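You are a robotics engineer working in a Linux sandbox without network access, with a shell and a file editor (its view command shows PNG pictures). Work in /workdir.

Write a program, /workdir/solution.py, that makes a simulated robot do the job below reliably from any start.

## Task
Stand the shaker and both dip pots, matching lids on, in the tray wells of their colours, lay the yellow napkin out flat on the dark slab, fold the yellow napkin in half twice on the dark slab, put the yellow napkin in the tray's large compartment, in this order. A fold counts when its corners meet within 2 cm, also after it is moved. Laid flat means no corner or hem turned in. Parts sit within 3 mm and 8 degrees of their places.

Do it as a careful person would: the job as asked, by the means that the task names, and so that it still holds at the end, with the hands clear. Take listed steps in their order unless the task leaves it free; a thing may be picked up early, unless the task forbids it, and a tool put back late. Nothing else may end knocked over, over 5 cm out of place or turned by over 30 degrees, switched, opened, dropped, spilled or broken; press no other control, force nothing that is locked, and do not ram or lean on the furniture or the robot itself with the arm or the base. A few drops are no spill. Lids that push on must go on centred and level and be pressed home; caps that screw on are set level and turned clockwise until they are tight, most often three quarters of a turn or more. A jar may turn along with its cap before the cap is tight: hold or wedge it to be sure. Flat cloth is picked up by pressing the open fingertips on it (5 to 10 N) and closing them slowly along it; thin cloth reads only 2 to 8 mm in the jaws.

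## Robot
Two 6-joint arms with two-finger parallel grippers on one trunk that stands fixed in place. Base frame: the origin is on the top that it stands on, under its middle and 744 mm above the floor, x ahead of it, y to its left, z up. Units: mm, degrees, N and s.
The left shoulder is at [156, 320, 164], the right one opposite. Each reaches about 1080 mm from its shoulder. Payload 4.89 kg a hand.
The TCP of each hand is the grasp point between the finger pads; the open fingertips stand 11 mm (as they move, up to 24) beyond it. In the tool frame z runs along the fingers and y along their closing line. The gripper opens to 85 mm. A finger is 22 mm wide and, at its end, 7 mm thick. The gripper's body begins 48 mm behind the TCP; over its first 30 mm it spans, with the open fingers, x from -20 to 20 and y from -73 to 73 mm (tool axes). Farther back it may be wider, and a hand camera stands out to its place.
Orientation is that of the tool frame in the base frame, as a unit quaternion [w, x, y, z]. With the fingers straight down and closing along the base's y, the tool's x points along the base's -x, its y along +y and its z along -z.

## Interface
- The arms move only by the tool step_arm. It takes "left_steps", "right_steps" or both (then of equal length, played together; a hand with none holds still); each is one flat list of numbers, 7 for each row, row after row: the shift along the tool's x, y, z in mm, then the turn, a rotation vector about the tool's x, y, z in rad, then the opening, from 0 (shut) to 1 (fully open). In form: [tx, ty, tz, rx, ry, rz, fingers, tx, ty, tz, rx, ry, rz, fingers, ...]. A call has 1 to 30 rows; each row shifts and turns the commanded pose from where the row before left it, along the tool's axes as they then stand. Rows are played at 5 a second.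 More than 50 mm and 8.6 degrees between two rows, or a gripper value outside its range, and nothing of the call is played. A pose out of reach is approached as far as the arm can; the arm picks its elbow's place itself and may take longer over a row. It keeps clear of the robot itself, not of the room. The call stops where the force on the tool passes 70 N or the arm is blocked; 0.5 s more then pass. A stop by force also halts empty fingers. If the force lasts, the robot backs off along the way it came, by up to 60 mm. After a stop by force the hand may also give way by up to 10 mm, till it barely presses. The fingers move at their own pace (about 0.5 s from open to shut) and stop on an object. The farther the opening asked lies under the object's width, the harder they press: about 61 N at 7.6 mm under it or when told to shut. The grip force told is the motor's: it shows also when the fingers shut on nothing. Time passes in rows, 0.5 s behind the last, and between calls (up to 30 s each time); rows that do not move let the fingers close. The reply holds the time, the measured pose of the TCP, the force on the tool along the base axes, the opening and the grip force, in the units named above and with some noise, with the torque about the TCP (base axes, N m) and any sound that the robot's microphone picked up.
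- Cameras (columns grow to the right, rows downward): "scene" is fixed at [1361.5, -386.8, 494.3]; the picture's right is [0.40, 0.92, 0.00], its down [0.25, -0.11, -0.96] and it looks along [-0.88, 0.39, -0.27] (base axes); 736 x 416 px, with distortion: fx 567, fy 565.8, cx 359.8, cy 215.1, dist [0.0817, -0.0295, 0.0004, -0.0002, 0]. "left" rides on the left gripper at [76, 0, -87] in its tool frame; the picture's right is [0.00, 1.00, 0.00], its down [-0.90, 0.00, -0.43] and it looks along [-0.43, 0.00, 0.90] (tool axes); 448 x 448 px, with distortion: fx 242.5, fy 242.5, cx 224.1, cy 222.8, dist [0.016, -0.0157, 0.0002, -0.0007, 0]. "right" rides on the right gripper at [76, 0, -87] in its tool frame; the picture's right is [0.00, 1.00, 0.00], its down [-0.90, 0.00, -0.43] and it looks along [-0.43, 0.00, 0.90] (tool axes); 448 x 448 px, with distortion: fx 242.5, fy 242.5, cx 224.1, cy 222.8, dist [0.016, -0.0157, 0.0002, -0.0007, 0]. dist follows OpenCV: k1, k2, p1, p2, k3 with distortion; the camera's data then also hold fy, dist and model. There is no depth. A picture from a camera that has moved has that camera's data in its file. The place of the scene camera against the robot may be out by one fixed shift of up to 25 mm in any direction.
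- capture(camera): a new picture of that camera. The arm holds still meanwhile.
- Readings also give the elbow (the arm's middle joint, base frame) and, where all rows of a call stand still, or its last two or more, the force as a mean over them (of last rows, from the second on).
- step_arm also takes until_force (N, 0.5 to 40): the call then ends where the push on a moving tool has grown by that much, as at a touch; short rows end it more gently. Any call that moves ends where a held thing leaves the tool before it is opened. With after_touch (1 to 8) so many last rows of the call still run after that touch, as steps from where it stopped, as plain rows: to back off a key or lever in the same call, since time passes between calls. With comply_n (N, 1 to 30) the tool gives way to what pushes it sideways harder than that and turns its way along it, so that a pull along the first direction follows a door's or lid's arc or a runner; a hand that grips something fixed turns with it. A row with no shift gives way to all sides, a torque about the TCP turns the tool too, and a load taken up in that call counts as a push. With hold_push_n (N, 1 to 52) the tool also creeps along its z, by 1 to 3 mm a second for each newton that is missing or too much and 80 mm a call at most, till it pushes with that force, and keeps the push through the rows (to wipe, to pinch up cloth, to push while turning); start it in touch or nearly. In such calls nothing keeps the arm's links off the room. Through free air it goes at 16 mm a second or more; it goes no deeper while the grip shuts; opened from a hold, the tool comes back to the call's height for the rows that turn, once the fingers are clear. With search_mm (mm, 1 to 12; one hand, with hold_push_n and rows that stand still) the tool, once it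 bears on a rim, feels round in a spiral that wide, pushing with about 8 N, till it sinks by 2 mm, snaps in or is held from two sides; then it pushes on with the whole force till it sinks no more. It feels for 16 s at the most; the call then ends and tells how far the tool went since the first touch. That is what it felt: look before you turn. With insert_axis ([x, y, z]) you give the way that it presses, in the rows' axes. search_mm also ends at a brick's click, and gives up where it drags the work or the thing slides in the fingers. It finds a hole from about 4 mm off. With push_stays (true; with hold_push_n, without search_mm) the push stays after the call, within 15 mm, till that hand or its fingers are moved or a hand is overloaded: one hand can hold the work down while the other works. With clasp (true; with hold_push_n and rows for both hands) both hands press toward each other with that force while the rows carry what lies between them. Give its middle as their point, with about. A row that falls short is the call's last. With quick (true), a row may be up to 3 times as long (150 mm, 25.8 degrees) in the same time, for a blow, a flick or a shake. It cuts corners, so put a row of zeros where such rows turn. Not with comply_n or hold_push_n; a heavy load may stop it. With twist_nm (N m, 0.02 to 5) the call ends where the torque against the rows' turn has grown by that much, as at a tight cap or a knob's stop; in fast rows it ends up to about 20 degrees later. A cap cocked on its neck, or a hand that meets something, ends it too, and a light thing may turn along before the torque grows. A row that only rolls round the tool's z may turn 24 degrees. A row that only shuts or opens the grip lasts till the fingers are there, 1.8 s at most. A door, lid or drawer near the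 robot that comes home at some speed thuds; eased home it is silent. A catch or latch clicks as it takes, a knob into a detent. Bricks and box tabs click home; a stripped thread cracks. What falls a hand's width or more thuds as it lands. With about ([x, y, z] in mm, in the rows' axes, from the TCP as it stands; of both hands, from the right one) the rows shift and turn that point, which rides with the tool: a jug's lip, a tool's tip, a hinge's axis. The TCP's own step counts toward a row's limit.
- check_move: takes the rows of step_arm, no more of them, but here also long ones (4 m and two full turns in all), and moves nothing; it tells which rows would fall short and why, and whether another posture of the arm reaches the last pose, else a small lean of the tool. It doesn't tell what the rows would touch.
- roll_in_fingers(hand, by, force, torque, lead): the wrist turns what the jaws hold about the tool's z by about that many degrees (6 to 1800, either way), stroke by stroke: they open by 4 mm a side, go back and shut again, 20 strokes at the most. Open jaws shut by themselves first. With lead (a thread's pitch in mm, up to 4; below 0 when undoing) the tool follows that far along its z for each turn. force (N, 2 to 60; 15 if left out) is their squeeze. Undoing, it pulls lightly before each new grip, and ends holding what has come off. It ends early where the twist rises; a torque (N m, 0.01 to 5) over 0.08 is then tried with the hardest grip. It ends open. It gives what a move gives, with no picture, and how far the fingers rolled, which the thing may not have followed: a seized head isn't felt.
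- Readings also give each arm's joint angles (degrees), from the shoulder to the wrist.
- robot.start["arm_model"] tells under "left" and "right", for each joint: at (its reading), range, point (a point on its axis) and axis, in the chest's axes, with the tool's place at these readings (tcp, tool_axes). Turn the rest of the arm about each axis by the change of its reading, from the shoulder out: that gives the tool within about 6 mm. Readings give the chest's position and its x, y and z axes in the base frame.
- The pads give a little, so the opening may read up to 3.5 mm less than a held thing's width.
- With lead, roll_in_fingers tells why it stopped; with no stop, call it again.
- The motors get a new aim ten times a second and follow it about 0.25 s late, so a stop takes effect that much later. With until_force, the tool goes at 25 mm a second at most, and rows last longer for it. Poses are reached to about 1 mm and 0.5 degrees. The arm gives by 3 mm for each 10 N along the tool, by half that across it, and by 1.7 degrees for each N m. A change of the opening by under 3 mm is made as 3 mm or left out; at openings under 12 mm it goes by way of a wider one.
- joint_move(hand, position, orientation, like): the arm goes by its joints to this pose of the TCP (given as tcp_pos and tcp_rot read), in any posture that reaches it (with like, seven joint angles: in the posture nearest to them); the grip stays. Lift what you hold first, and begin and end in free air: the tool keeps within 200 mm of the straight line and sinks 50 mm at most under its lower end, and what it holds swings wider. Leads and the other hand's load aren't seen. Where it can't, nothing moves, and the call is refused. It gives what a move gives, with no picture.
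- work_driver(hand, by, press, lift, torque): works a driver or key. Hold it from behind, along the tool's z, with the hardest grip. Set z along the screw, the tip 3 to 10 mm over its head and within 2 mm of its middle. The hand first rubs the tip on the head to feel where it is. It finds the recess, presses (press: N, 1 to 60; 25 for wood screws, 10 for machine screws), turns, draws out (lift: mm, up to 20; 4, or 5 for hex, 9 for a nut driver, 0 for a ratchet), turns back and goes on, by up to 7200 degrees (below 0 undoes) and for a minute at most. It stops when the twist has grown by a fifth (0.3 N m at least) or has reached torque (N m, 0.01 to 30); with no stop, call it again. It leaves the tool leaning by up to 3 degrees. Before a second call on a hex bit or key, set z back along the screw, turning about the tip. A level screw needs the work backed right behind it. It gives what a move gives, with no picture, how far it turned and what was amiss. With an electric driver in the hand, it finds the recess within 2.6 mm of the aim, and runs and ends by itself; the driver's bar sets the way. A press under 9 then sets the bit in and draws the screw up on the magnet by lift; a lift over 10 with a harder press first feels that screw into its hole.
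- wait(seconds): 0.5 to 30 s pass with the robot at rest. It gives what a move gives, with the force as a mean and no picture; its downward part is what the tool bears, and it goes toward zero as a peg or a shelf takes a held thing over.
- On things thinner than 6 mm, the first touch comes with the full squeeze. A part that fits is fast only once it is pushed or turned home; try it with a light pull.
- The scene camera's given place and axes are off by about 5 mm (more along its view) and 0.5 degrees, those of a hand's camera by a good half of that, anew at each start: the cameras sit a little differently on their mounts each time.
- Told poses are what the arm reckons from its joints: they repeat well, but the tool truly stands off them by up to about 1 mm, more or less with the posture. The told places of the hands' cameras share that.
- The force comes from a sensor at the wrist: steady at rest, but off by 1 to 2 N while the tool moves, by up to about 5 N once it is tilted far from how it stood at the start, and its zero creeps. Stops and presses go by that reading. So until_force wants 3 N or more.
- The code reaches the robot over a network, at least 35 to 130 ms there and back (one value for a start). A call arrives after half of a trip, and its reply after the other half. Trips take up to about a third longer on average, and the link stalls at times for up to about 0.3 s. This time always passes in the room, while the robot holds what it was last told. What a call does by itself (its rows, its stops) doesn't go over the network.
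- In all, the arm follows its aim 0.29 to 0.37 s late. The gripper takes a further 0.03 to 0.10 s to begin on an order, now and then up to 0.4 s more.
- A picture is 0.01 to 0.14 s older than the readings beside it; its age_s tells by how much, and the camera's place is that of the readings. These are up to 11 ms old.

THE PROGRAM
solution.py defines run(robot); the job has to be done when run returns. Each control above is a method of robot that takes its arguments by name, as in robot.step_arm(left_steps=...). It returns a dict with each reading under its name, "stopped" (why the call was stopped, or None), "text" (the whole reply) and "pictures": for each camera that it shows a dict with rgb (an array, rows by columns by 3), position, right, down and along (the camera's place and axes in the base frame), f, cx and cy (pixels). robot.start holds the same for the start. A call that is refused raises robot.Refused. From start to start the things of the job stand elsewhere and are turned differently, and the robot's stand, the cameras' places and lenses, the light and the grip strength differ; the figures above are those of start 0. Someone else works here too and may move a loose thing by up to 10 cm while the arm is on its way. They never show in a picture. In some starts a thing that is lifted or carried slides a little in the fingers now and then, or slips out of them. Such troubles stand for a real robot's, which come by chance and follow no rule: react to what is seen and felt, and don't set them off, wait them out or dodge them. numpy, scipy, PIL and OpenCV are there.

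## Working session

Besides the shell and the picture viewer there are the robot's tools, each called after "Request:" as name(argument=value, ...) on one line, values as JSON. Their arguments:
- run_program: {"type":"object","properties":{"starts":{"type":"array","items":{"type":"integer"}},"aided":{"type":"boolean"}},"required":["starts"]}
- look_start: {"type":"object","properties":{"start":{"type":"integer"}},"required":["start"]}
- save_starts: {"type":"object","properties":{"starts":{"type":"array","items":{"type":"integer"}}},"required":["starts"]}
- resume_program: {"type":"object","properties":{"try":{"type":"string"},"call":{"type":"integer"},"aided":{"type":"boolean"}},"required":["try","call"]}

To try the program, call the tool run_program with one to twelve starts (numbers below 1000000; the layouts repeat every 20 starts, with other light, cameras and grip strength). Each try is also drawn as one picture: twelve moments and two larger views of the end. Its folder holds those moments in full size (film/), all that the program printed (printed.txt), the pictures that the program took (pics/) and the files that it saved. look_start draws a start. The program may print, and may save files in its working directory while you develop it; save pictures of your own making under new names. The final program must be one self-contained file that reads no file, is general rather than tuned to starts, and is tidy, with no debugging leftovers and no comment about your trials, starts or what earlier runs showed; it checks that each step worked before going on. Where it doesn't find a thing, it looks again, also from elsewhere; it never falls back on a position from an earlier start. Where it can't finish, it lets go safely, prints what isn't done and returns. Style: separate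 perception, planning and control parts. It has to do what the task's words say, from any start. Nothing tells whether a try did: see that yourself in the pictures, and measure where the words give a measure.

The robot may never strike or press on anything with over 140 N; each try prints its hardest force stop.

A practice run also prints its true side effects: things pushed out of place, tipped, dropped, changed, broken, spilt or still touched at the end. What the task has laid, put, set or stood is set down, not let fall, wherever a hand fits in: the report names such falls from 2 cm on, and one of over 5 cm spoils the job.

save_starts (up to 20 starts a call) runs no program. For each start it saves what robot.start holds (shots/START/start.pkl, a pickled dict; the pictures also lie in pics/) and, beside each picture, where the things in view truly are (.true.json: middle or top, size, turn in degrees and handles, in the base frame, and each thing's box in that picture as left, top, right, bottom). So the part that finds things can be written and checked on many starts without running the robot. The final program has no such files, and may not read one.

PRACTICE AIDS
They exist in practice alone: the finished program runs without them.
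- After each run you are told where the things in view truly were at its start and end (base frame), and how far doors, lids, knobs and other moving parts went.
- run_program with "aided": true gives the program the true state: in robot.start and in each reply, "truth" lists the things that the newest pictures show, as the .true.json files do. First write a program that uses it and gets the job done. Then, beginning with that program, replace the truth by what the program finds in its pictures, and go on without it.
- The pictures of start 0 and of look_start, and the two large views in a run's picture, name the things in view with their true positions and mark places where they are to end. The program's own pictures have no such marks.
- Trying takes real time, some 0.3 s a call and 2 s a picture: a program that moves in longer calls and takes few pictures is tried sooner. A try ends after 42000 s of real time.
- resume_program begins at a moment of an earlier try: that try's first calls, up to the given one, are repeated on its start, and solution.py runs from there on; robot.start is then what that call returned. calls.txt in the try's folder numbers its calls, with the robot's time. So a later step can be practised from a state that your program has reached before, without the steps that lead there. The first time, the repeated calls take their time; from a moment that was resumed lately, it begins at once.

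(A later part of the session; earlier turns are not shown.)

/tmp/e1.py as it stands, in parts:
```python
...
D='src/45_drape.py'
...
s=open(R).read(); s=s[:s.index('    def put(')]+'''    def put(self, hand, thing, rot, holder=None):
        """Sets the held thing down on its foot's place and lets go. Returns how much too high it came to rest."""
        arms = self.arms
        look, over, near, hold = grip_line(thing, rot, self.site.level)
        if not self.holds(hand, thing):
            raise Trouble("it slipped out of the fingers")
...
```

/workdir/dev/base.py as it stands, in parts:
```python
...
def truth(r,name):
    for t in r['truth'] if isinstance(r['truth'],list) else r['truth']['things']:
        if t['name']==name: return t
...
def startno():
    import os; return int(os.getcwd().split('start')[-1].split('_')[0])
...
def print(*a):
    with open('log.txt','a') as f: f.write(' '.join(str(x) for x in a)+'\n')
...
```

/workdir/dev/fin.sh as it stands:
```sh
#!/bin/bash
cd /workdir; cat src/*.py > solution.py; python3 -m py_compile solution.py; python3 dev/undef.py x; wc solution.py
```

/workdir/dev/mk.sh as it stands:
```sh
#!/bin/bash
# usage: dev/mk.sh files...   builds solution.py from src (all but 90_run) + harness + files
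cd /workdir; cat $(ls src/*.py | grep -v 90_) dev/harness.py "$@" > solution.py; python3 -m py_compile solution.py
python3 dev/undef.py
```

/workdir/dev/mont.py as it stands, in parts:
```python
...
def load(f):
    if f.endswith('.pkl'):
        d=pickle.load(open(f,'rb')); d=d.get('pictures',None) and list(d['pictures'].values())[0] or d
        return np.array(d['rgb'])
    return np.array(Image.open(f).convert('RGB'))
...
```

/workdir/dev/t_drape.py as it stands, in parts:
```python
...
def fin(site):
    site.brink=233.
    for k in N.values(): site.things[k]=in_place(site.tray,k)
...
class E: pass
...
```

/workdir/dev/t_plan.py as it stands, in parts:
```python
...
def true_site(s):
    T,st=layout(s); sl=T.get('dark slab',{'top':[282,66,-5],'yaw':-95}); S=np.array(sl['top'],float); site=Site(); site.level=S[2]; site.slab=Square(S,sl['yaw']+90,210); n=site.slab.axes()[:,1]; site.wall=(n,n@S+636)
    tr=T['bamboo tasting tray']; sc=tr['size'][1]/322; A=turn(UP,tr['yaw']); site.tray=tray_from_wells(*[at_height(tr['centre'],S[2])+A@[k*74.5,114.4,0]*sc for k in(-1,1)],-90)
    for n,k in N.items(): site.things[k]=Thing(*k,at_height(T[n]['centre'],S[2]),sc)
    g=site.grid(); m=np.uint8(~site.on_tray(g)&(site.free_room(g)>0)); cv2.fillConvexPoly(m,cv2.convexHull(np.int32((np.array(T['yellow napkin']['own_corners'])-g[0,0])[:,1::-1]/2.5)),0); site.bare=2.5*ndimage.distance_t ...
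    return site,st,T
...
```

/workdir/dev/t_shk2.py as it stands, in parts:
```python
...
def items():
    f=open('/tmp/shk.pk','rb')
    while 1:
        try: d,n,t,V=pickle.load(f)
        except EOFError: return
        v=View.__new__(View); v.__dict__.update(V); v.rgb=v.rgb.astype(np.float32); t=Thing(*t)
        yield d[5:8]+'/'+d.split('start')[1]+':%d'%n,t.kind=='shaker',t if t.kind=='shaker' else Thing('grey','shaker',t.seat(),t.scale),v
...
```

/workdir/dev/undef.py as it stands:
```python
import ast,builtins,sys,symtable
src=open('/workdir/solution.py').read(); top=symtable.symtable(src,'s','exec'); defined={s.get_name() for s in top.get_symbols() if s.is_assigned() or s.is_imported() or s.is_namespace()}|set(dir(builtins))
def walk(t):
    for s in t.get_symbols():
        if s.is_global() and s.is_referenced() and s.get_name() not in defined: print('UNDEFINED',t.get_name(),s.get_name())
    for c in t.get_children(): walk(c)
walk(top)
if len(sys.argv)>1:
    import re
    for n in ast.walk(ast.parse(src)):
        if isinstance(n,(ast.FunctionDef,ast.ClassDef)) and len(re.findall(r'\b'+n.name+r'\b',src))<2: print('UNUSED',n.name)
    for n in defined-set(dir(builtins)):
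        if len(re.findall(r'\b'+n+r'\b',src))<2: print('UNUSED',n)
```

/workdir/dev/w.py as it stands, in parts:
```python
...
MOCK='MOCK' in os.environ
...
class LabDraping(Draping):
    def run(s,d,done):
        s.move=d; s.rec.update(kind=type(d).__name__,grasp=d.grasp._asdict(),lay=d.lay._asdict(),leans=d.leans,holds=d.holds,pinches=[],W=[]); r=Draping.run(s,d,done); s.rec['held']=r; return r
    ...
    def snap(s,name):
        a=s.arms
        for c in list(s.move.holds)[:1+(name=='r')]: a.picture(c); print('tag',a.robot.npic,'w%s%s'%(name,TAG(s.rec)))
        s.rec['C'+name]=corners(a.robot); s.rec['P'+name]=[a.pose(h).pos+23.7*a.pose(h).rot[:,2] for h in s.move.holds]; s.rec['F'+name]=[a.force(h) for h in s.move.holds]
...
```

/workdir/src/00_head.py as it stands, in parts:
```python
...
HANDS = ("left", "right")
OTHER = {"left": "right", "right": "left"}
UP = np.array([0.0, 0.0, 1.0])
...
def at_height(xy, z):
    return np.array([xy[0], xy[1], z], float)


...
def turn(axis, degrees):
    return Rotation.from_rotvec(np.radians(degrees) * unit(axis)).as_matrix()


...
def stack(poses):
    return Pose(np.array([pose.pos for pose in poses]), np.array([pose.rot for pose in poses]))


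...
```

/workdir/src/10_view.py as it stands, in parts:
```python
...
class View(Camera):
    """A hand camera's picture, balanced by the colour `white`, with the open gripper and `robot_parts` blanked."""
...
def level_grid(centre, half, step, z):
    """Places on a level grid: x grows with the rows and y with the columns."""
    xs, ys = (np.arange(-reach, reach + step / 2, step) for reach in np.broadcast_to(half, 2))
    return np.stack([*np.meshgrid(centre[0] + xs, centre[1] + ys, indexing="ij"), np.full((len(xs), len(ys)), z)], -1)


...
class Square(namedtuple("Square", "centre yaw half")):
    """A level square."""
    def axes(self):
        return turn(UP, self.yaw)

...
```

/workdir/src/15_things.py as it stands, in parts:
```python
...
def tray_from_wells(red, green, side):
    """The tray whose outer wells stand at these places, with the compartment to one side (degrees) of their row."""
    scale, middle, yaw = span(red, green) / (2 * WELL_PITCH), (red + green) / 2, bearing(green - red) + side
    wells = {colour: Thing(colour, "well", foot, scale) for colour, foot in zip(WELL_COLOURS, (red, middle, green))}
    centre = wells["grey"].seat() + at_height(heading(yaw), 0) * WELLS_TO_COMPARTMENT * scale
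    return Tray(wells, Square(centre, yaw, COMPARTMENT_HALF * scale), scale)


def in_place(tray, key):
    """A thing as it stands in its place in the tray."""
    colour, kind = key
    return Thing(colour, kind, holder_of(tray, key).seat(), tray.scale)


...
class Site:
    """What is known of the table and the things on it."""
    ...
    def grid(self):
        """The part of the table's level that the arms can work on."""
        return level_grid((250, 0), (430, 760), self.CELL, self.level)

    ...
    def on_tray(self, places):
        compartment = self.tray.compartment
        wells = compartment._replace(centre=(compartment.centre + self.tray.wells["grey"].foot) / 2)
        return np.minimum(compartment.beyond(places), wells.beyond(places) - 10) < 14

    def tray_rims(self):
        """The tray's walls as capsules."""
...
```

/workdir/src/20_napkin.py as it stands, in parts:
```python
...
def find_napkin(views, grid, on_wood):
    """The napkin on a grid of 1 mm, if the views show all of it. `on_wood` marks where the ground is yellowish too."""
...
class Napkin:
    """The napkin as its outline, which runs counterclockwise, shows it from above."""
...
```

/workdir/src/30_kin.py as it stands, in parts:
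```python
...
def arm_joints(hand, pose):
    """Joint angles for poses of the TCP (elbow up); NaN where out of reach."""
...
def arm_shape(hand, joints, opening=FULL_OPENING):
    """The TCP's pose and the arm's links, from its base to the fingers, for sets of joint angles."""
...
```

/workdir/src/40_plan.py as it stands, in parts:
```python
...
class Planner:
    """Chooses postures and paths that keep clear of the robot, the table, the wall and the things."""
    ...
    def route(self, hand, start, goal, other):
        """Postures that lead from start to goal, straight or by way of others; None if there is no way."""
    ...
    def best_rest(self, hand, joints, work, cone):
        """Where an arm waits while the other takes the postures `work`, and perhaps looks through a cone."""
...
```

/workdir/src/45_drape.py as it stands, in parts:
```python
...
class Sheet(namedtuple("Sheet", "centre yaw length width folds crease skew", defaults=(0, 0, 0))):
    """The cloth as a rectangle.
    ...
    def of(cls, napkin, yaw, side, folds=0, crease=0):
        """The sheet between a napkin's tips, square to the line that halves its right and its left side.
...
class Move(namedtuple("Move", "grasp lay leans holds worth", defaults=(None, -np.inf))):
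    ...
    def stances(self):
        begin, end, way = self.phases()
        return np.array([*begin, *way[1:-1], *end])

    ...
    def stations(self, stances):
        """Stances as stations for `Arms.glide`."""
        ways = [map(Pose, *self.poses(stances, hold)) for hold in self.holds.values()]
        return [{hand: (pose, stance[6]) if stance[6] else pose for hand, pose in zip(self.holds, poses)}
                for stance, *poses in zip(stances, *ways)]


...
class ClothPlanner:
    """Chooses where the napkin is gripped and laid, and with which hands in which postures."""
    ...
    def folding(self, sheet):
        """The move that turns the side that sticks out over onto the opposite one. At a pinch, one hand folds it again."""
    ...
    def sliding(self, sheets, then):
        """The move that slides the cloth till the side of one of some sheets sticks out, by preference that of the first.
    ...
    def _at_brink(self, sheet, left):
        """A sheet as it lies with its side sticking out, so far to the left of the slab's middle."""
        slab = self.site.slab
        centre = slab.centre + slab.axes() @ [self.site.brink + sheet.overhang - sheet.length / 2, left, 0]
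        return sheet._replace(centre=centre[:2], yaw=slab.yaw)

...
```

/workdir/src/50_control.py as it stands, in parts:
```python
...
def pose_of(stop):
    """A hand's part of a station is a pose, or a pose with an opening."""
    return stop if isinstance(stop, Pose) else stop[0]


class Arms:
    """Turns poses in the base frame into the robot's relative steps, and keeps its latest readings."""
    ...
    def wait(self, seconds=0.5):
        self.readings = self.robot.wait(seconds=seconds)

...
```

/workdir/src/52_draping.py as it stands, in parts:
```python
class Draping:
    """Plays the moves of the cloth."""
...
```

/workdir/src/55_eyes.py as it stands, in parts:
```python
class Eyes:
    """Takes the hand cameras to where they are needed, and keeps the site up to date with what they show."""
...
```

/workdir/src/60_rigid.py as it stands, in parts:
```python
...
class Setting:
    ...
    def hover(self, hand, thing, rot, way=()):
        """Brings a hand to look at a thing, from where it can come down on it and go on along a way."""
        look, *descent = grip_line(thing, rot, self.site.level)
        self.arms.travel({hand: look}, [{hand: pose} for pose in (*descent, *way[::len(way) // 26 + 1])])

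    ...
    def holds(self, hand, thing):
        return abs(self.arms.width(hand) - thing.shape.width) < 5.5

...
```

```bash
cd /workdir && cat > dev/e55.py <<'EOF'
class D45(LabDraping):
    def secure(s,hands):
        Draping.secure(s,hands)
        if isinstance(s.move,(Stow,Flatten)): s.snap('h')
class F45(LabFolding):
    LOOKS=8
KNOWN={15000:([222,125,-4],-122,[371,497,5],-59,2,1),15021:([284,98,-3],-92,[312,471,7],-170,3,-1),3:([300,54,-4],-93,[333,426,7],80,2,1)}
def main(robot):
    S,yaw,tc,ty,stage,sw=KNOWN[startno()]; S=np.array(S,float)
    site=Site(); site.level=S[2]; site.slab=Square(S,yaw+90,210); n=site.slab.axes()[:,1]; site.wall=(n,n@S+636); site.brink=233.
    A=turn(UP,ty); site.tray=tray_from_wells(*[at_height(tc,S[2])+A@[k*74.5,114.4,0] for k in(-1,1)],-90); site.bare=99.*~site.on_tray(site.grid())
    site.seated=list(Eyes.THINGS); site.things={k:in_place(site.tray,k) for k in Eyes.THINGS}
    print('start',robot.truth.get('yellow napkin'))
    r=robot.wait(seconds=.5); robot.start={**robot.start,**r}
    eyes=Eyes(Arms(robot,Planner(site))); eyes.check_tray=lambda:0
    F=F45(eyes,D45); F.stage=stage; F.swing=sw; y=site.slab.yaw; F.side=324.
    F.creases=[y+90*sw] if stage==2 else [y+180*sw,y+90*sw]; F.reach=(200,140)[stage-2]; F.draping.rec={'stage':stage}
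    if not MOCK: F.place=at_height(robot.truth['yellow napkin']['centre'],S[2])
    try: print('left',F.run())
    except Stop: pass
EOF
sed -n 1,40p src/50_control.py; dev/mk.sh dev/w.py dev/e55.py
```

```text
# ======================================================================================
# Control
# ======================================================================================

def pose_of(stop):
    """A hand's part of a station is a pose, or a pose with an opening."""
    return stop if isinstance(stop, Pose) else stop[0]


class Arms:
    """Turns poses in the base frame into the robot's relative steps, and keeps its latest readings."""

    MAX_ROWS = 30
    GIVE = 0.22  # mm by which a hand on cloth yields to each newton
    FELL_SHORT = "fell short"

    def __init__(self, robot, planner):
        self.robot = robot
        self.planner = planner
        self.readings = robot.start
        self.aim = {hand: self.pose(hand) for hand in HANDS}
        self.opening = {hand: 0.0 if self.readings[hand + "_grip_force"] > 5 else min(self.width(hand), FULL_OPENING)
                        for hand in HANDS}

    def pose(self, hand):
        w, x, y, z = self.readings[hand + "_tcp_rot"]
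        return Pose(np.array(self.readings[hand + "_tcp_pos"], float), Rotation.from_quat([x, y, z, w]).as_matrix())

    def width(self, hand):
        return float(self.readings[hand + "_width"])

    def squeeze(self, hand):
        return float(self.readings[hand + "_grip_force"])

    def force(self, hand):
        """The force on a tool; a mean if it has stood still."""
        return np.array(self.readings.get(hand + "_mean force", self.readings[hand + "_ft_force"]), float)
```

Request:
resume_program(try="054_start15021", call=385, aided=true)

```text
start 15021: the program ran to its end; ended at 913 s after 24 calls; force stops 0; side effects: none; picture: runs/055_start15021/film.png
truly, at the start (base frame, mm): bamboo tasting tray middle [312.0, 471.0, 7.0], turned -170.0 degrees; salsa pot middle [359.0, -258.0, 18.0], turned -30.0 degrees; salsa pot lid middle [431.0, -149.0, 10.0], turned -138.0 degrees; guacamole pot middle [449.0, -336.0, 18.0], turned 132.0 degrees; guacamole pot lid middle [229.0, -128.0, 10.0], turned 9.0 degrees; pepper shaker middle [188.0, -247.0, 27.0], turned 53.0 degrees; yellow napkin middle [213.0, 129.0, 2.0], its own corners [[220.0, 231.0, -2.0], [353.0, 276.0, -3.0], [281.0, 181.0, 0.0], [160.0, -44.0, -3.0]], 43% lying open; dark slab top [284.0, 98.0, -3.0], turned -92.0 degrees; tray's large compartment top [304.0, 514.0, 3.0], turned -170.0 degrees
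truly, at the end (base frame, mm): bamboo tasting tray middle [312.0, 471.0, 7.0], turned -170.0 degrees; salsa pot middle [407.0, 370.0, 24.0], turned -74.0 degrees; salsa pot lid middle [407.0, 369.0, 51.0], turned -32.0 degrees; guacamole pot middle [257.0, 345.0, 24.0], turned 21.0 degrees; guacamole pot lid middle [256.0, 345.0, 51.0], turned 157.0 degrees; pepper shaker middle [331.0, 357.0, 32.0], turned -178.0 degrees; yellow napkin middle [314.0, 510.0, 6.0], its own corners [[371.0, 432.0, 3.0], [378.0, 430.0, 5.0], [388.0, 435.0, 5.0], [387.0, 435.0, 11.0]], 24% lying open; dark slab top [284.0, 98.0, -3.0], turned -92.0 degrees; tray's large compartment top [304.0, 514.0, 3.0], turned -170.0 degrees
```

Request:
resume_program(try="054_start15000", call=449, aided=true)

```text
start 15000: the program ran to its end; ended at 1194 s after 68 calls; force stops 0; side effects: none; picture: runs/056_start15000/film.png
truly, at the start (base frame, mm): bamboo tasting tray middle [371.0, 497.0, 5.0], turned -59.0 degrees; salsa pot middle [-82.0, -144.0, 16.0], turned 50.0 degrees; salsa pot lid middle [80.0, -99.0, 8.0], turned -134.0 degrees; guacamole pot middle [105.0, -299.0, 16.0], turned -128.0 degrees; guacamole pot lid middle [194.0, -242.0, 8.0], turned -53.0 degrees; pepper shaker middle [-87.0, 60.0, 24.0], turned -142.0 degrees; yellow napkin middle [242.0, 128.0, 1.0], its own corners [[304.0, 209.0, -3.0], [441.0, 174.0, -4.0], [328.0, 133.0, -2.0], [105.0, 13.0, -3.0]], 43% lying open; dark slab top [222.0, 125.0, -4.0], turned -122.0 degrees; tray's large compartment top [335.0, 476.0, 1.0], turned -59.0 degrees
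truly, at the end (base frame, mm): bamboo tasting tray middle [371.0, 497.0, 5.0], turned -59.0 degrees; salsa pot middle [430.0, 617.0, 21.0], turned 15.0 degrees; salsa pot lid middle [429.0, 617.0, 47.0], turned -146.0 degrees; guacamole pot middle [504.0, 491.0, 21.0], turned 78.0 degrees; guacamole pot lid middle [504.0, 489.0, 47.0], turned 87.0 degrees; pepper shaker middle [466.0, 554.0, 30.0], turned -141.0 degrees; yellow napkin middle [336.0, 470.0, 4.0], its own corners [[310.0, 362.0, 5.0], [313.0, 361.0, 2.0], [315.0, 369.0, 6.0], [306.0, 430.0, 3.0]], 27% lying open; dark slab top [222.0, 125.0, -4.0], turned -122.0 degrees; tray's large compartment top [335.0, 476.0, 1.0], turned -59.0 degrees
```

```bash
cd /workdir && cat > dev/an52.py <<'EOF'
import sys,json,glob,numpy as np
for d in sorted(glob.glob('runs/%s*'%sys.argv[1])):
    print(d)
    for l in open(d+'/rec.jsonl'):
        r=json.loads(l); S=np.array(r['slab'][0]); y=np.radians(r['slab'][1]); A=np.array([[np.cos(y),-np.sin(y),0],[np.sin(y),np.cos(y),0],[0,0,1]]); f=lambda C:np.round((np.array(C)-S)@A).astype(int).tolist()
        print(r['tag'],r.get('kind'),r.get('leans'),r.get('holds'),{k:r['grasp'][k] for k in('half','lean','roll','hang')} if 'grasp' in r else '',r.get('pinches'))
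        for k in 'rhd':
            if 'C'+k in r: print('   ',k,f(r['C'+k]),'P',f(r['P'+k]))
        print('    1',f(r['C1']),'pic',r['pic'])
EOF
python3 dev/an52.py 055; python3 dev/an52.py 056; grep -h tag runs/05[56]*/log.txt | tr '\n' ' '
```

```text
runs/055_start15021
in None None None  None
    1 [[251, -51, -28], [257, -47, -22], [256, -37, -17], [265, -40, -12]] pic 1
in Stow [20, 20] {'left': [0, 90, 30]} {'half': 0, 'lean': 55, 'roll': -30.0, 'hang': 179.11988876424965} [[['l', 0, 3.2, 84.5]]]
    r [[252, -64, 30], [257, -54, 33], [256, -44, 32], [258, -44, 34]] P [[233, -84, 16]]
    h [[-101, 568, 318], [-93, 570, 326], [-85, 575, 331], [-86, 574, 332]] P [[-111, 575, 290]]
    d [[56, 365, 52], [64, 368, 60], [72, 373, 65], [71, 372, 66]] P [[46, 373, 24]]
    1 [[75, 337, 6], [82, 335, 8], [92, 340, 8], [91, 340, 14]] pic 5
runs/056_start15000
f2 None None None  None
    1 [[-68, 40, 5], [-60, 34, 1], [260, 50, -11], [253, 41, -5]] pic 1
f2 ThickTurnover [0, 10] {'right': [0, -90, 0]} {'half': 0, 'lean': -55, 'roll': 0, 'hang': 135.1744926118324} [[['r', 0, 2.2, 43.5]]]
    r [[-68, 40, 5], [-60, 34, 1], [260, 53, 11], [252, 43, 7]] P [[233, 120, 13]]
    d [[-68, 40, 3], [-61, 33, 0], [-51, 48, 39], [-43, 95, 2]] P [[-36, 115, 20]]
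    1 [[-68, 40, 3], [-61, 33, 0], [-64, 47, 10], [-43, 95, 2]] pic 4
b Slide [0, 0] {'left': [0, 90, 0]} {'half': 0, 'lean': 0, 'roll': 0, 'hang': 0} []
    d [[253, 22, -1], [257, 28, -11], [248, 28, 11], [200, 50, 2]] P [[185, 171, -3]]
    1 [[253, 22, -1], [256, 29, -11], [247, 28, 12], [200, 50, 2]] pic 6
in Stow [0, 20] {'left': [0, 90, -15]} {'half': 0, 'lean': 55, 'roll': 30.0, 'hang': 190.02281405390386} [[['l', 0, 2.9, 17.5]]]
    r [[248, 24, 21], [251, 30, 22], [246, 30, 26], [196, 56, 2]] P [[233, 63, 15]]
    h [[-243, 496, 332], [-235, 496, 332], [-240, 500, 329], [-242, 495, 267]] P [[-222, 511, 298]]
    d [[-68, 271, 53], [-62, 273, 53], [-68, 278, 53], [-91, 304, 7]] P [[-57, 298, 23]]
    1 [[-51, 248, 9], [-48, 248, 6], [-50, 256, 10], [-90, 303, 7]] pic 10
tag 1 in tag 2 wrin tag 3 whin tag 4 wdin tag 5 in tag 1 f2 tag 2 wrf2 tag 3 wdf2 tag 4 f2 tag 5 wdb tag 6 b tag 7 wrin tag 8 whin tag 9 wdin tag 10 in 
```

```bash
cd /workdir && dev/fin.sh && cat dev/old/src25/*.py | cmp - solution.py
cat > dev/an53.py <<'EOF'
"""fold 2 in all recorded runs: one hand against two"""
import sys,json,glob,numpy as np
for d in sorted(glob.glob('runs/0[345]*/rec.jsonl')):
    for l in open(d):
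        r=json.loads(l)
        if r.get('tag')=='f2' and 'grasp' in r and r.get('held') and not r['grasp'].get('half',1) and 'C0' in r:
            C=np.array(r['C1']); D=np.linalg.norm(C-np.roll(C,1,0),axis=1)
            S=np.array(r['slab'][0]); y=np.radians(r['slab'][1]); A=np.array([[np.cos(y),-np.sin(y),0],[np.sin(y),np.cos(y),0],[0,0,1]]); X=(np.array(r['C0'])-S)@A; m=(np.array(r['grasp']['middle'])-S)@A
            print(d[5:-10],r['leans'],r['grasp']['lean'],r['holds'],'inset %d'%abs(X[X[:,0]>150,1].mean()-m[1]),D.round().astype(int))
EOF
python3 dev/an53.py
```

```text
  2512  16080 132379 solution.py
039_start2400 [0, 10] -55 {'right': [0, -90, 0]} inset 50 [20 14  9  7]
039_start2421 [0, 40] -55 {'left': [0, 90, -15]} inset 72 [ 9  6  3 13]
039_start2442 [0, 40] -55 {'left': [0, -90, -15]} inset 53 [ 6  8 15  7]
039_start2463 [0, 40] -55 {'left': [0, 90, 15]} inset 72 [1 5 4 9]
039_start2486 [0, 40] -55 {'right': [0, 90, 0]} inset 51 [15  6  4 10]
039_start2507 [0, 40] -55 {'left': [0, 90, 0]} inset 76 [8 4 9 9]
039_start2549 [0, 40] -55 {'right': [0, 90, 0]} inset 70 [16  7  3  9]
039_start2574 [0, 40] -55 {'right': [0, 90, 0]} inset 49 [19  5  8 14]
039_start2595 [0, 40] -55 {'left': [0, 90, 0]} inset 72 [ 8  9 19  5]
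039_start2616 [0, 25] -55 {'left': [0, 90, 0]} inset 50 [2 1 7 9]
039_start2637 [0, 40] -55 {'left': [0, -90, -15]} inset 71 [4 7 5 2]
040_start2640 [0, 10] -55 {'right': [0, -90, 0]} inset 75 [ 6 28 31 20]
040_start2656 [0, 25] -55 {'left': [0, 90, 0]} inset 75 [2 6 9 9]
043_start3120 [0, 10] -55 {'left': [0, 90, 0]} inset 73 [11  9 14 14]
046_start5635 [0, 40] -55 {'left': [0, 90, 0]} inset 76 [11  4  7 11]
047_start6000 [0, 10] -55 {'right': [0, -90, 0]} inset 69 [ 5 17 14  8]
053_start7300 [0, 10] -55 {'left': [0, 90, 0]} inset 75 [ 8 12 14  3]
053_start7327 [0, 40] -55 {'right': [0, 90, -15]} inset 74 [15  8 20  4]
053_start7376 [0, 25] -55 {'right': [0, 90, -15]} inset 72 [5 9 5 4]
056_start15000 [0, 10] -55 {'right': [0, -90, 0]} inset 73 [60 11 18 52]
```

```bash
cd /workdir && cat > dev/t_l0.py <<'EOF'
from t_drape import *
import json
site,st,T=true_site(0); S=np.array([222,125,-4.]); print(site.slab, site.tray.compartment)
fin(site); e=E(); e.arms=None; e.site=site; e.planner=Planner(site); sl=site.slab
def nap_of(name):
    f='/workdir/runs/054_start15000/pics/%s.png'%name; j=json.load(open(f[:-3]+'json')); j['rgb']=cv2.imread(f)[...,::-1]; g=level_grid(S[:2],500,1,-1); return find_napkin([View(j)],g,site.on_tray(g))
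side=1.016*nap_of('436_left').area**.5; print('side',side)
P=ClothPlanner(e.planner)
for name,cr in(('480_right',0),('503_left',90)):
    sh=Sheet.of(nap_of(name),sl.yaw+cr-90,side,1,1); print(name,np.round((sh.centre-S[:2])@sl.axes()[:2,:2]),np.round(sh[1:],1))
for L in (sh.length-10,sh.length,sh.length+14):
  for crease in (1,-1):
    o=[]
    for v in range(-125,130,25):
        m=P.folding(P._at_brink(sh._replace(length=L,crease=crease),v)); o.append('%d:%s'%(v,'-' if not m else '%s%d/%d(%d)'%('T' if m.grasp.half else 'L',-m.grasp.lean,m.leans[1],m.worth)))
    print(round(L),crease,*o,flush=True)
EOF
cd dev && time python3 t_l0.py
```

```text
Square(centre=array([222., 125.,  -4.]), yaw=-32.0, half=210) Square(centre=array([334.55601486, 475.10224453,   1.85093168]), yaw=-148.999999999941, half=107.26708074534166)
side 325.0676082786472
480_right [ 9. 25.] [-123.7  328.5  156.7    1.     1.   -14.6]
503_left [ 98. 127.] [-33.1 324.4 158.8   1.    1.  -16.8]
314 1 -125:L55/10(35) -100:L55/10(42) -75:L55/40(47) -50:T55/-25(56) -25:T55/-25(55) 0:T55/-25(57) 25:T55/0(59) 50:T55/0(65) 75:T55/0(66) 100:T55/0(66) 125:T55/-10(63)
314 -1 -125:L55/10(41) -100:L55/10(44) -75:L55/10(49) -50:T55/-25(56) -25:T55/-25(55) 0:T55/-25(57) 25:T55/0(59) 50:T55/0(65) 75:T55/0(66) 100:T55/0(66) 125:T55/-10(63)
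324 1 -125:L55/10(30) -100:L55/10(42) -75:L55/40(47) -50:T55/-25(51) -25:L55/40(54) 0:T55/-10(52) 25:T55/0(57) 50:T55/-10(63) 75:T55/-10(63) 100:T55/-10(63) 125:T55/-10(60)
324 -1 -125:L55/10(37) -100:L55/10(42) -75:L55/10(48) -50:L55/40(54) -25:L55/40(49) 0:T55/-10(52) 25:T55/0(57) 50:T55/-10(63) 75:T55/-10(63) 100:T55/-10(63) 125:T55/-10(60)
338 1 -125:L55/-25(24) -100:L55/10(39) -75:L55/25(40) -50:L55/10(49) -25:L55/40(52) 0:T55/-25(47) 25:T55/-10(53) 50:T55/-10(63) 75:T55/-10(63) 100:T55/-10(58) 125:T55/-25(57)
338 -1 -125:L55/10(33) -100:L55/10(37) -75:L55/10(44) -50:L55/40(50) -25:T55/-25(46) 0:T55/-25(47) 25:T55/-10(53) 50:T55/-10(63) 75:T55/-10(63) 100:T55/-10(58) 125:T55/-25(57)
real	0m16.560s
user	0m15.698s
sys	0m0.300s
```

```bash
cd /workdir && cat dev/old/src25/*.py | cmp - solution.py; sed -n 1,14p runs/056_start15000/log.txt | cut -c1-200; sed -n '/def travel/,/^    def [a-z]*(self, hands\?)/p' src/50_control.py | head -60; grep -n "unreached" src/*.py; cat >> dev/t_l0.py <<'EOF'
m=P.folding(sh); print('as seen',m.grasp.half,m.leans,m.holds,m.worth)
for b in (230,233,236):
    site.brink=b; m=ClothPlanner(e.planner).folding(sh); print(b,m.grasp.half,m.leans,m.holds,m.worth)
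EOF
cd dev && python3 t_l0.py | tail -4
```

```text
start {'name': 'yellow napkin', 'centre': [369.0, 174.0, -3.0], 'corners': [[458.0, 26.0, -9.0], [550.0, 160.0, -6.0], [272.0, 322.0, -4.0], [189.0, 186.0, -3.0]], 'top_z': 9.0, 'own_corners': [[186.0
  #1 t1065.2 wait L [327.9, 224.8, 364.8] F[0.3, -0.4, -0.4] w85.3 g0 m-0.6 R [571.1, -146.2, 492.4] F[-0.4, 0.9, -0.2] w85.0 g0 m-0.3  
  #2 t1066.5 step L [326.1, 221.1, 369.2] F[0.7, -0.5, -0.3] w85.3 g0  
  #3 cap001 left
tag 1 f2
> f2 open 0.5 top 24 D [10, 13] vis [156, 317, 155, 318] [2, 0, 6, 2] 223
  #4 t1069.5 step L [440.2, 286.2, 366.4] F[-0.1, -0.4, 0.0] w85.3 g0  
  #5 t1072.5 step R [505.5, 87.4, 151.6] F[-0.3, 1.1, -0.2] w85.0 g0  
  #7 t1076.0 step R [475.0, 106.5, -10.6] F[-0.1, 0.5, 1.2] w85.0 g0  
  #8 t1078.9 step R [475.6, 105.6, 45.5] F[-0.5, 1.2, 0.8] w85.0 g0  
  #9 t1080.9 step R [499.5, 92.8, 22.3] F[-0.4, 1.5, 0.9] w7.9 g0  
  #10 t1082.2 step R [499.5, 92.8, 22.2] F[-0.6, 1.5, 0.8] w2.2 g44  
  #11 cap002 right
tag 2 wrf2
    def travel(self, station, then=(), cone=None):
        """Takes the hands of a station to their raised poses, and makes sure that they can go on through others."""
        leader = next(iter(station))
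        paths = {hand: [(to[hand], 0) if isinstance(to[hand], Pose) else to[hand] for to in then] for hand in station}
        self.make_way(leader, [station[leader], *(pose for pose, _ in paths[leader])], cone)
        for hand, pose in station.items():
            if not self._swing(hand, arm_joints(hand, pose)):
                self._give_up(hand, pose)
        if then:
            steps = {hand + "_steps": self._rows(hand, path) for hand, path in paths.items()}
            short = re.search(r"(left|right) hand would fall short: rows? (\d+)", self.robot.check_move(**steps)["text"])
            if short:
                self._give_up(short[1], paths[short[1]][int(short[2]) - 1][0])

    def _give_up(self, hand, pose):
        self.planner.unreached.append((hand, arm_joints(hand, pose)))
        raise NoWay("no clear way for the %s arm" % hand)
src/40_plan.py:68:        self.unreached = []
src/40_plan.py:86:        rooms += [np.where(self.effort(joints, posture) < 14, -1, np.inf) for side, posture in self.unreached if side == hand]
src/50_control.py:175:            self.planner.unreached.append((hand, self.joints(hand)))
src/50_control.py:203:        self.planner.unreached.append((hand, arm_joints(hand, pose)))
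src/60_rigid.py:32:                self.planner.unreached.clear()
src/70_folding.py:34:                self.arms.planner.unreached.clear()
as seen 65.3941232122153 (-20, -10) {'right': Hold(side=1, turn=-90, tilt=-15), 'left': Hold(side=-1, turn=90, tilt=-15)} 58.73409884836158
230 65.3941232122153 (-20, -10) {'right': Hold(side=1, turn=-90, tilt=-15), 'left': Hold(side=-1, turn=90, tilt=-15)} 60.52808854467665
233 65.3941232122153 (-20, -10) {'right': Hold(side=1, turn=-90, tilt=-15), 'left': Hold(side=-1, turn=90, tilt=-15)} 58.73409884836158
236 65.3941232122153 (-20, -10) {'right': Hold(side=1, turn=-90, tilt=-15), 'left': Hold(side=-1, turn=90, tilt=-15)} 57.03725213296244
```

```bash
cd /workdir && sed -n 140,186p src/50_control.py; sed -n 60,150p src/40_plan.py; cat dev/mock.py | head -50
```

```text
    def let_go(self):
        """Sets down whatever the hands still hold, opens them and lifts them clear."""
        for hand in HANDS:
            if self.width(hand) > max(self.opening[hand] + 3, 8):
                self.touch(hand, self.aim[hand].pos[2] - self.planner.site.level - 20, force=5, step=5)
        pinching = {hand: shifted(aim, (self.planner.site.level + 40 - aim.pos[2]) * UP)
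                    for hand, aim in self.aim.items() if self.width(hand) < 8}
        if pinching:
            self.glide(pinching, step=5, until_force=5)
        self.grip({hand: min(self.width(hand) + 20, FULL_OPENING) for hand in HANDS})
        self.rise(*HANDS)
        self.grip({hand: FULL_OPENING for hand in HANDS})

    def back_along(self, hand, path, step):
        """Takes a hand that has stopped on a path back to its first pose."""
        aim = self.aim[hand]
        passed = np.argmin([np.linalg.norm(pose.pos - aim.pos) + angle_between(pose.rot, aim.rot) for pose in path])
        self.glide(*[{hand: pose} for pose in path[:max(passed, 1)][::-1]], step=step)

    def _swing(self, hand, goal):
        """Takes an arm to a posture by a clear way, and back if it falls short. Returns whether it got there."""
        if abs(goal - self.joints(hand)).max() < 0.05:
            return True
        route = self.planner.route(hand, self.joints(hand), goal, self.joints(OTHER[hand]))
        if route is None:
            return False
        fine = np.vstack([np.linspace(a, b, int(abs(b - a).max() * 3) + 2) for a, b in zip(route, route[1:])])
        poses, path = [Pose(*pose) for pose in zip(*arm_shape(hand, fine)[0])], [self.aim[hand]]
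        for pose, following in zip(poses, poses[1:]):
            if np.linalg.norm(following.pos - path[-1].pos) > 47 or angle_between(following.rot, path[-1].rot) > 7.9:
                path.append(pose)
        try:
            self.move(*[{hand: pose} for pose in path[1:] + poses[-1:] * 3], step=49)
        except NoWay:
            self.planner.unreached.append((hand, self.joints(hand)))
            self.back_along(hand, path, 45)
            return False
        return True

    def make_way(self, hand, poses, cone):
        """Moves the other arm out of the way of poses that this hand is to take, and out of its camera's cone."""
        other = OTHER[hand]
        work = arm_joints(hand, stack(poses))
        work = np.vstack([np.linspace(self.joints(hand), work[0], 6), work])
        self.rise(*HANDS)
        self._swing(other, self.planner.best_rest(other, self.joints(other), work, cone))


class Planner:
    """Chooses postures and paths that keep clear of the robot, the table, the wall and the things."""

    def __init__(self, site):
        self.site = site
        self.random = np.random.default_rng(0)
        self.unreached = []

    def room(self, hand, joints, opening=FULL_OPENING, other=None, travelling=False, things=None):
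        """Room (mm) of postures to everything known, and to the other arm if its joint angles are given."""
        links = arm_shape(hand, np.nan_to_num(joints), opening)[1]
        moving = part(links, MOVING)
        ends = np.array(moving[:2])
        lows = (ends[..., 2] - self.site.level if travelling else self.site.over_table(ends)).min(0) - moving.radii
        rooms = [own_room(joints, links), self.site.over_background(np.linspace(*ends[..., 0, :], 12)).min(0) - 0.8 * moving.radii[0],
                 (self.site.over_background(ends).min(0) - 0.8 * moving.radii).min(-1),
                 lows[..., 1:].min(-1) - TRAVEL_HEIGHT if travelling else 4 * (lows[..., :-2].min(-1) - 12)]
        if self.site.wall is not None:
            normal, distance = self.site.wall
            rooms.append(distance - 15 - ((ends @ normal).max(0) + moving.radii).max(-1))
        if other is not None:
            rooms.append(mutual_room(links, arm_shape(OTHER[hand], np.nan_to_num(other), opening)[1]))
        if things is not None:
            rooms.append(2 * gap(moving, things))
        rooms += [np.where(self.effort(joints, posture) < 14, -1, np.inf) for side, posture in self.unreached if side == hand]
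        return np.nan_to_num(np.min(np.broadcast_arrays(*rooms), axis=0), nan=-999.0)

    @staticmethod
    def effort(start, goal):
        return np.linalg.norm((goal - start) * [1, 1, 1, 0.6, 0.6, 0.4], axis=-1)

    def route(self, hand, start, goal, other):
        """Postures that lead from start to goal, straight or by way of others; None if there is no way."""
        least = min(self.room(hand, np.array([start, goal]), other=other, travelling=True).min() - 2, 5)

        def clear(a, b):
            steps = np.linspace(a, b, int(abs(b - a).max() / 2.5) + 2)
            return self.room(hand, steps, other=other, travelling=True).min() >= least

        if clear(start, goal):
            return [start, goal]
        spread = self.random.uniform(0.3, 1.5, (600, 1)) * [25, 20, 30, 20, 10, 50]
        ways = start + self.random.uniform(0, 1, (600, 6)) * (goal - start) + self.random.normal(0, spread)
        places = arm_shape(hand, ways)[0].pos
        ways = ways[(self.room(hand, ways, other=other, travelling=True) > 10)
                    & (places[:, 0] > 0) & (abs(places[:, 1]) < 780) & (places[:, 2] < 650)]
        ways = ways[np.argsort(self.effort(start, ways) + self.effort(ways, goal))][:120]
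        firsts, lasts = [], []
        for way in ways:
            first, last = clear(start, way), clear(way, goal)
            if first and last:
                return [start, way, goal]
            firsts += [way] * int(first)
            lasts += [way] * int(last)
        return next(([start, a, b, goal] for a, b in itertools.product(firsts[:15], lasts[:15]) if clear(a, b)), None)

    def rests(self, hand, roll=0.0):
        """Raised postures in which an arm can wait."""
        rests = np.array([[swing, lift, bend, lift + bend, 90, roll] for swing in range(-90, 21, 15)
                          for lift, bend in ((-15, 100), (0, 80), (15, 50))], float)
        return rests[self.room(hand, rests, travelling=True) > 5]

    def room_from_resting(self, hand, work):
        """The room that the other arm can leave to each row of postures by waiting in the right place."""
        links = arm_shape(hand, np.nan_to_num(work))[1]
        return np.max([mutual_room(links, arm_shape(OTHER[hand], rest)[1]).min(-1) for rest in self.rests(OTHER[hand])], axis=0)

    def best_rest(self, hand, joints, work, cone):
        """Where an arm waits while the other takes the postures `work`, and perhaps looks through a cone."""
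        rests = np.vstack([joints, self.rests(hand, joints[5])])
        rooms = mutual_room(arm_shape(OTHER[hand], work)[1], arm_shape(hand, rests[:, None])[1])
        worth = np.minimum(rooms, 60).mean(-1) + 4 * np.minimum(rooms.min(-1), 30)
        if cone is not None:
            worth += 0.5 * np.minimum(gap(part(arm_shape(hand, rests)[1], OUTER), cone), 20)
        return rests[np.argmax(worth - 0.1 * self.effort(joints, rests))]

    def view_pose(self, hand, target, distance, joints, rots, sight):
        """The handiest pose from which a hand's camera sees a place, with no part of its arm or the trunk between.

        `sight` is the angle between the fingers and the line of sight.
        """
        lenses = target - distance * rots @ turn([0, 1, 0], -sight) @ UP
        poses = Pose(lenses - rots @ CAMERA_MOUNT, rots)
        postures = arm_joints(hand, poses)
        ray = capsules([(lenses, target + 0 * lenses, 25)])
        arm = part(arm_shape(hand, np.nan_to_num(postures))[1], ARM)
        rooms = np.min([self.room(hand, postures), self.room(hand, postures, travelling=True),
                        self.room_from_resting(hand, postures[:, None]), gap(ray, arm), gap(ray, TRUNK)], axis=0)
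        if rooms.max() < 3:
"""kinematic mock: python3 dev/mock.py START [resume_cap.pk] -> runs solution.py in /tmp/mock/000_startS, pictures faked from a flat ortho texture"""
import sys,os,pickle,json,numpy as np,runpy,cv2,glob
from scipy.spatial.transform import Rotation as Rot
S=int(sys.argv[1]); st=pickle.load(open(f'/workdir/shots/{S%20}/start.pkl','rb')); T={}
for c in('scene','left','right'): T.update({t['name']:t for t in json.load(open(f'/workdir/shots/{S%20}/pics/000_{c}.true.json'))['things']})
tex=st['pictures']['scene']
if len(sys.argv)>2:
    d=pickle.load(open(sys.argv[2],'rb')); st.update(d['read']); T.update(d['truth']); tex=d['pic']
st['truth']=list(T.values()); z0=T['salsa pot']['foot_top_z'][0] if 'salsa pot' in T else -5
sl=T.get('dark slab',{'top':[316,68,z0],'yaw':-94,'name':'dark slab'}); T['dark slab']=sl; st['truth']=list(T.values()); WN=-np.array([np.cos(np.radians(sl['yaw'])),np.sin(np.radians(sl['yaw'])),0]); WD=WN@sl['top']+635
G=runpy.run_path('/workdir/solution.py')
class R:
    class Refused(Exception): pass
    def __init__(s):
        s.start=st; s.t=0; s.P={h:(np.array(st[h+'_tcp_pos']),Rot.from_quat(np.roll(st[h+'_tcp_rot'],-1)).as_matrix()) for h in('left','right')}; s.w={h:st[h+'_width'] for h in s.P}; s.minroom=999
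    def rep(s,stopped=None):
        r={'time':s.t,'stopped':stopped,'text':'every row is in reach','truth':st['truth']}
        for h,(p,M) in s.P.items():
            q=G['arm_joints'](h,G['Pose'](p,M))
            r.update({h+'_tcp_pos':p.round(1).tolist(),h+'_tcp_rot':np.roll(Rot.from_matrix(M).as_quat(),1).tolist(),h+'_ft_force':[0,0,0],h+'_width':max(s.w[h],1.8),h+'_grip_force':0 if s.w[h]>5 else 30,h+'_joint angles':np.insert(q,2,0).tolist()})
        return r
    def step_arm(s,left_steps=None,right_steps=None,**kw):
        A={h:np.reshape(v,(-1,7)) for h,v in(('left',left_steps),('right',right_steps)) if v is not None}; n=len(list(A.values())[0]); assert 1<=n<=30 and all(len(v)==n for v in A.values())
        for i in range(n):
            for h,v in A.items():
                r=v[i]; assert np.linalg.norm(r[:3])<=50 and np.degrees(np.linalg.norm(r[3:6]))<=8.6 and 0<=r[6]<=1,r
                p,M=s.P[h]; s.P[h]=(p+M@r[:3],M@Rot.from_rotvec(r[3:6]).as_matrix()); s.w[h]=r[6]*85
            q={h:G['arm_joints'](h,G['Pose'](*s.P[h])) for h in s.P}
            for h in A:
                o=G['OTHER'][h]; L=G['arm_shape'](h,q[h],s.w[h])[1]; room=np.nan_to_num(min(G['own_room'](q[h],L),G['mutual_room'](L,G['arm_shape'](o,q[o],s.w[o])[1]),WD-(np.maximum(L.starts@WN,L.ends@WN)+L.radii)[2:].max()),nan=-999)
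                if room<min(0,s.minroom-5): s.minroom=room; print('ROOM',round(float(room)),h,round(s.t,1),s.P[h][0].round(),q[h].round())
            s.t+=.2
            if kw.get('until_force',10)!=10 and min(s.P[h][0][2] for h in A)<z0+24: return s.rep('force changed')
        s.t+=.6; s.minroom=999; return s.rep()
    def wait(s,seconds): s.t+=seconds; return s.rep()
    def check_move(s,**kw): return s.rep()
    def capture(s,camera):
        pic=dict(st['pictures'][camera])
        if camera!='scene':
            p,M=s.P[camera]; pic.update(position=p+M@[76,0,-87],right=M[:,1],down=M@[-.9026,0,-.4305],along=M@[-.4305,0,.9026])
            v,u=np.mgrid[:448,:448]; d=pic['along']+((u-pic['cx'])/pic['f'])[...,None]*pic['right']+((v-pic['cy'])/pic['f'])[...,None]*pic['down']
            X=pic['position']+d*((z0-pic['position'][2])/np.minimum(d[...,2],-1e-3))[...,None]-tex['position']; z=X@tex['along']
            pic['rgb']=cv2.remap(np.asarray(tex['rgb']),(X@tex['right']/z*tex['f']+tex['cx']).astype('f'),(X@tex['down']/z*tex['f']+tex['cy']).astype('f'),1)
        return dict(s.rep(),pictures={camera:pic})
d=f'/tmp/mock/000_start{S}'; os.makedirs(d,exist_ok=True); os.chdir(d)
for f in glob.glob('*'): os.remove(f)
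r=R(); G['run'](r); print('mock done',S,round(r.t))
```

```bash
cd /workdir && cat > dev/t_l1.py <<'EOF'
from t_drape import *
import json
site,st,T=true_site(0); S=np.array([222,125,-4.]); fin(site); pl=Planner(site); sl=site.slab
def nap_of(name):
    f='/workdir/runs/054_start15000/pics/%s.png'%name; j=json.load(open(f[:-3]+'json')); j['rgb']=cv2.imread(f)[...,::-1]; g=level_grid(S[:2],500,1,-1); return find_napkin([View(j)],g,site.on_tray(g))
rd=pickle.load(open('/workdir/runs/056_start15000/cap001.pk','rb'))['read']; J={h:np.delete(rd[h+'_joint angles'],2) for h in HANDS}
sh=Sheet.of(nap_of('503_left'),sl.yaw,325,1,1)
for i in range(3):
    m=ClothPlanner(pl).folding(sh); print(m.grasp.half,m.leans,m.holds,round(m.worth))
    hover,*later=m.stations(m.stances()); lead=next(iter(hover)); o=OTHER[lead]
    work=arm_joints(lead,stack([pose_of(s[lead]) for s in [hover,*later]])); work=np.vstack([np.linspace(J[lead],work[0],6),work])
    J[o]=pl.best_rest(o,J[o],work,None); print(' rest',arm_shape(o,J[o])[0].pos.round())
    for h,(pose,_) in hover.items():
        g=arm_joints(h,pose); r=pl.route(h,J[h],g,J[OTHER[h]]); print('  ',h,pose.pos.round(),r and len(r))
        if r is None: pl.unreached.append((h,g)); break
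        J[h]=g
    else: break
r=json.loads(open('/workdir/runs/056_start15000/rec.jsonl').readline()); O=np.array(r['outline']); O=np.stack([O,(O+np.roll(O,-1,0))/2],1).reshape(-1,2)
s2=Sheet.of(Napkin(O),sl.yaw,324,1,1); print(np.round((s2.centre-S[:2])@sl.axes()[:2,:2]),np.round(s2[1:],1)); m=ClothPlanner(Planner(site)).folding(s2); print(m.grasp.half,m.leans,m.worth)
for w in (152,154,156,158,160):
    m=ClothPlanner(Planner(site)).folding(sh._replace(width=w)); print(w,m.grasp.half,m.leans,[h.tilt for h in m.holds.values()],round(m.worth))
EOF
cd dev && python3 t_l1.py
```

```text
65.39412321221533 (-20, -10) {'right': Hold(side=1, turn=-90, tilt=-15), 'left': Hold(side=-1, turn=90, tilt=-15)} 59
 rest [393. 192. 367.]
   right [469.  29. 154.] 2
   left [549. 156. 154.] 2
[ 98. 127.] [-33.  323.4 158.2   1.    1.  -16.2]
65.0947492700239 (-20, -10) 58.58604779787344
152 62.0 (-20, -10) [-15, -15] 56
154 63.0 (-20, -10) [-15, -15] 58
156 64.0 (-20, -10) [-15, -15] 59
158 65.0 (-20, -10) [-15, -15] 59
160 66.0 (-20, -10) [-15, -15] 59
```

```bash
cd /workdir && cat > dev/t_l2.py <<'EOF'
from t_drape import *
import json
S=np.array([222,125,-4.])
def mk(sc):
    site=Site(); site.level=S[2]; site.slab=Square(S,-32,210); n=site.slab.axes()[:,1]; site.wall=(n,n@S+636); site.brink=233.
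    A=turn(UP,-59); site.tray=tray_from_wells(*[at_height([371,497,5],S[2])+A@[k*74.5,114.4,0]*sc for k in(-1,1)],-90); site.bare=99.*~site.on_tray(site.grid()); site.things={k:in_place(site.tray,k) for k in Eyes.THINGS}; return site
r=json.loads(open('/workdir/runs/056_start15000/rec.jsonl').readline()); O=np.array(r['outline']); O=np.stack([O,(O+np.roll(O,-1,0))/2],1).reshape(-1,2)
for sc in (.94,.97,1,1.03,1.07):
    site=mk(sc); sl=site.slab; sh=Sheet.of(Napkin(O),sl.yaw,324,1,1); P=ClothPlanner(Planner(site)); o=[]
    for v in (50,62,75,88,100,112,127):
        m=P.folding(P._at_brink(sh,v)); o.append('%d:%s'%(v,'-' if not m else '%s%d/%d(%d)'%('T' if m.grasp.half else 'L',-m.grasp.lean,m.leans[1],m.worth)))
    h=Sheet(S[:2]+sl.axes()[:2,:2]@[9,25],-123.7,328.5,156.7,1,1,-14.6); m=P.sliding([h],P.folding); g=P._at_brink(h,(m.lay.centre-S)@sl.axes()[:,1]); n=P.folding(g)
    print(sc,*o,'slide to',((m.lay.centre-S)@sl.axes()).round(),'then',n.grasp.half,n.leans,flush=True)
print(((np.array(site.tray_rims()[0])-S)@sl.axes()).round())
EOF
cd dev && python3 t_l2.py
```

```text
0.94 50:T55/-10(63) 62:T55/-10(63) 75:T55/0(62) 88:T55/0(63) 100:T55/-10(62) 112:T55/-10(62) 127:T55/-10(61) slide to [ 97. 126.   0.] then 64.35 (-20, -10)
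0.97 50:T55/-10(63) 62:T55/-10(63) 75:T55/0(62) 88:T55/0(63) 100:T55/-10(62) 112:T55/-10(62) 127:T55/-10(61) slide to [ 97. 126.   0.] then 64.35 (-20, -10)
1 50:T55/-10(63) 62:T55/-10(63) 75:T55/0(62) 88:T55/0(63) 100:T55/-10(62) 112:T55/-10(62) 127:T55/-10(56) slide to [ 97. 126.   0.] then 64.35 (-20, -10)
1.03 50:T55/-10(63) 62:T55/-10(63) 75:T55/0(62) 88:T55/0(63) 100:T55/-10(62) 112:T55/-10(62) 127:L55/10(51) slide to [ 97. 101.   0.] then 64.35 (-20, -10)
1.07 50:T55/-10(63) 62:T55/-10(63) 75:T55/0(62) 88:T55/0(63) 100:T55/-10(62) 112:T55/-10(59) 127:L55/10(51) slide to [ 97. 101.   0.] then 64.35 (-20, -10)
[[ -37.  185.   12.]
 [  76.  407.   12.]
 [ 117.  488.   12.]
 [-260.  298.   12.]
 [ -37.  185.   12.]]
```

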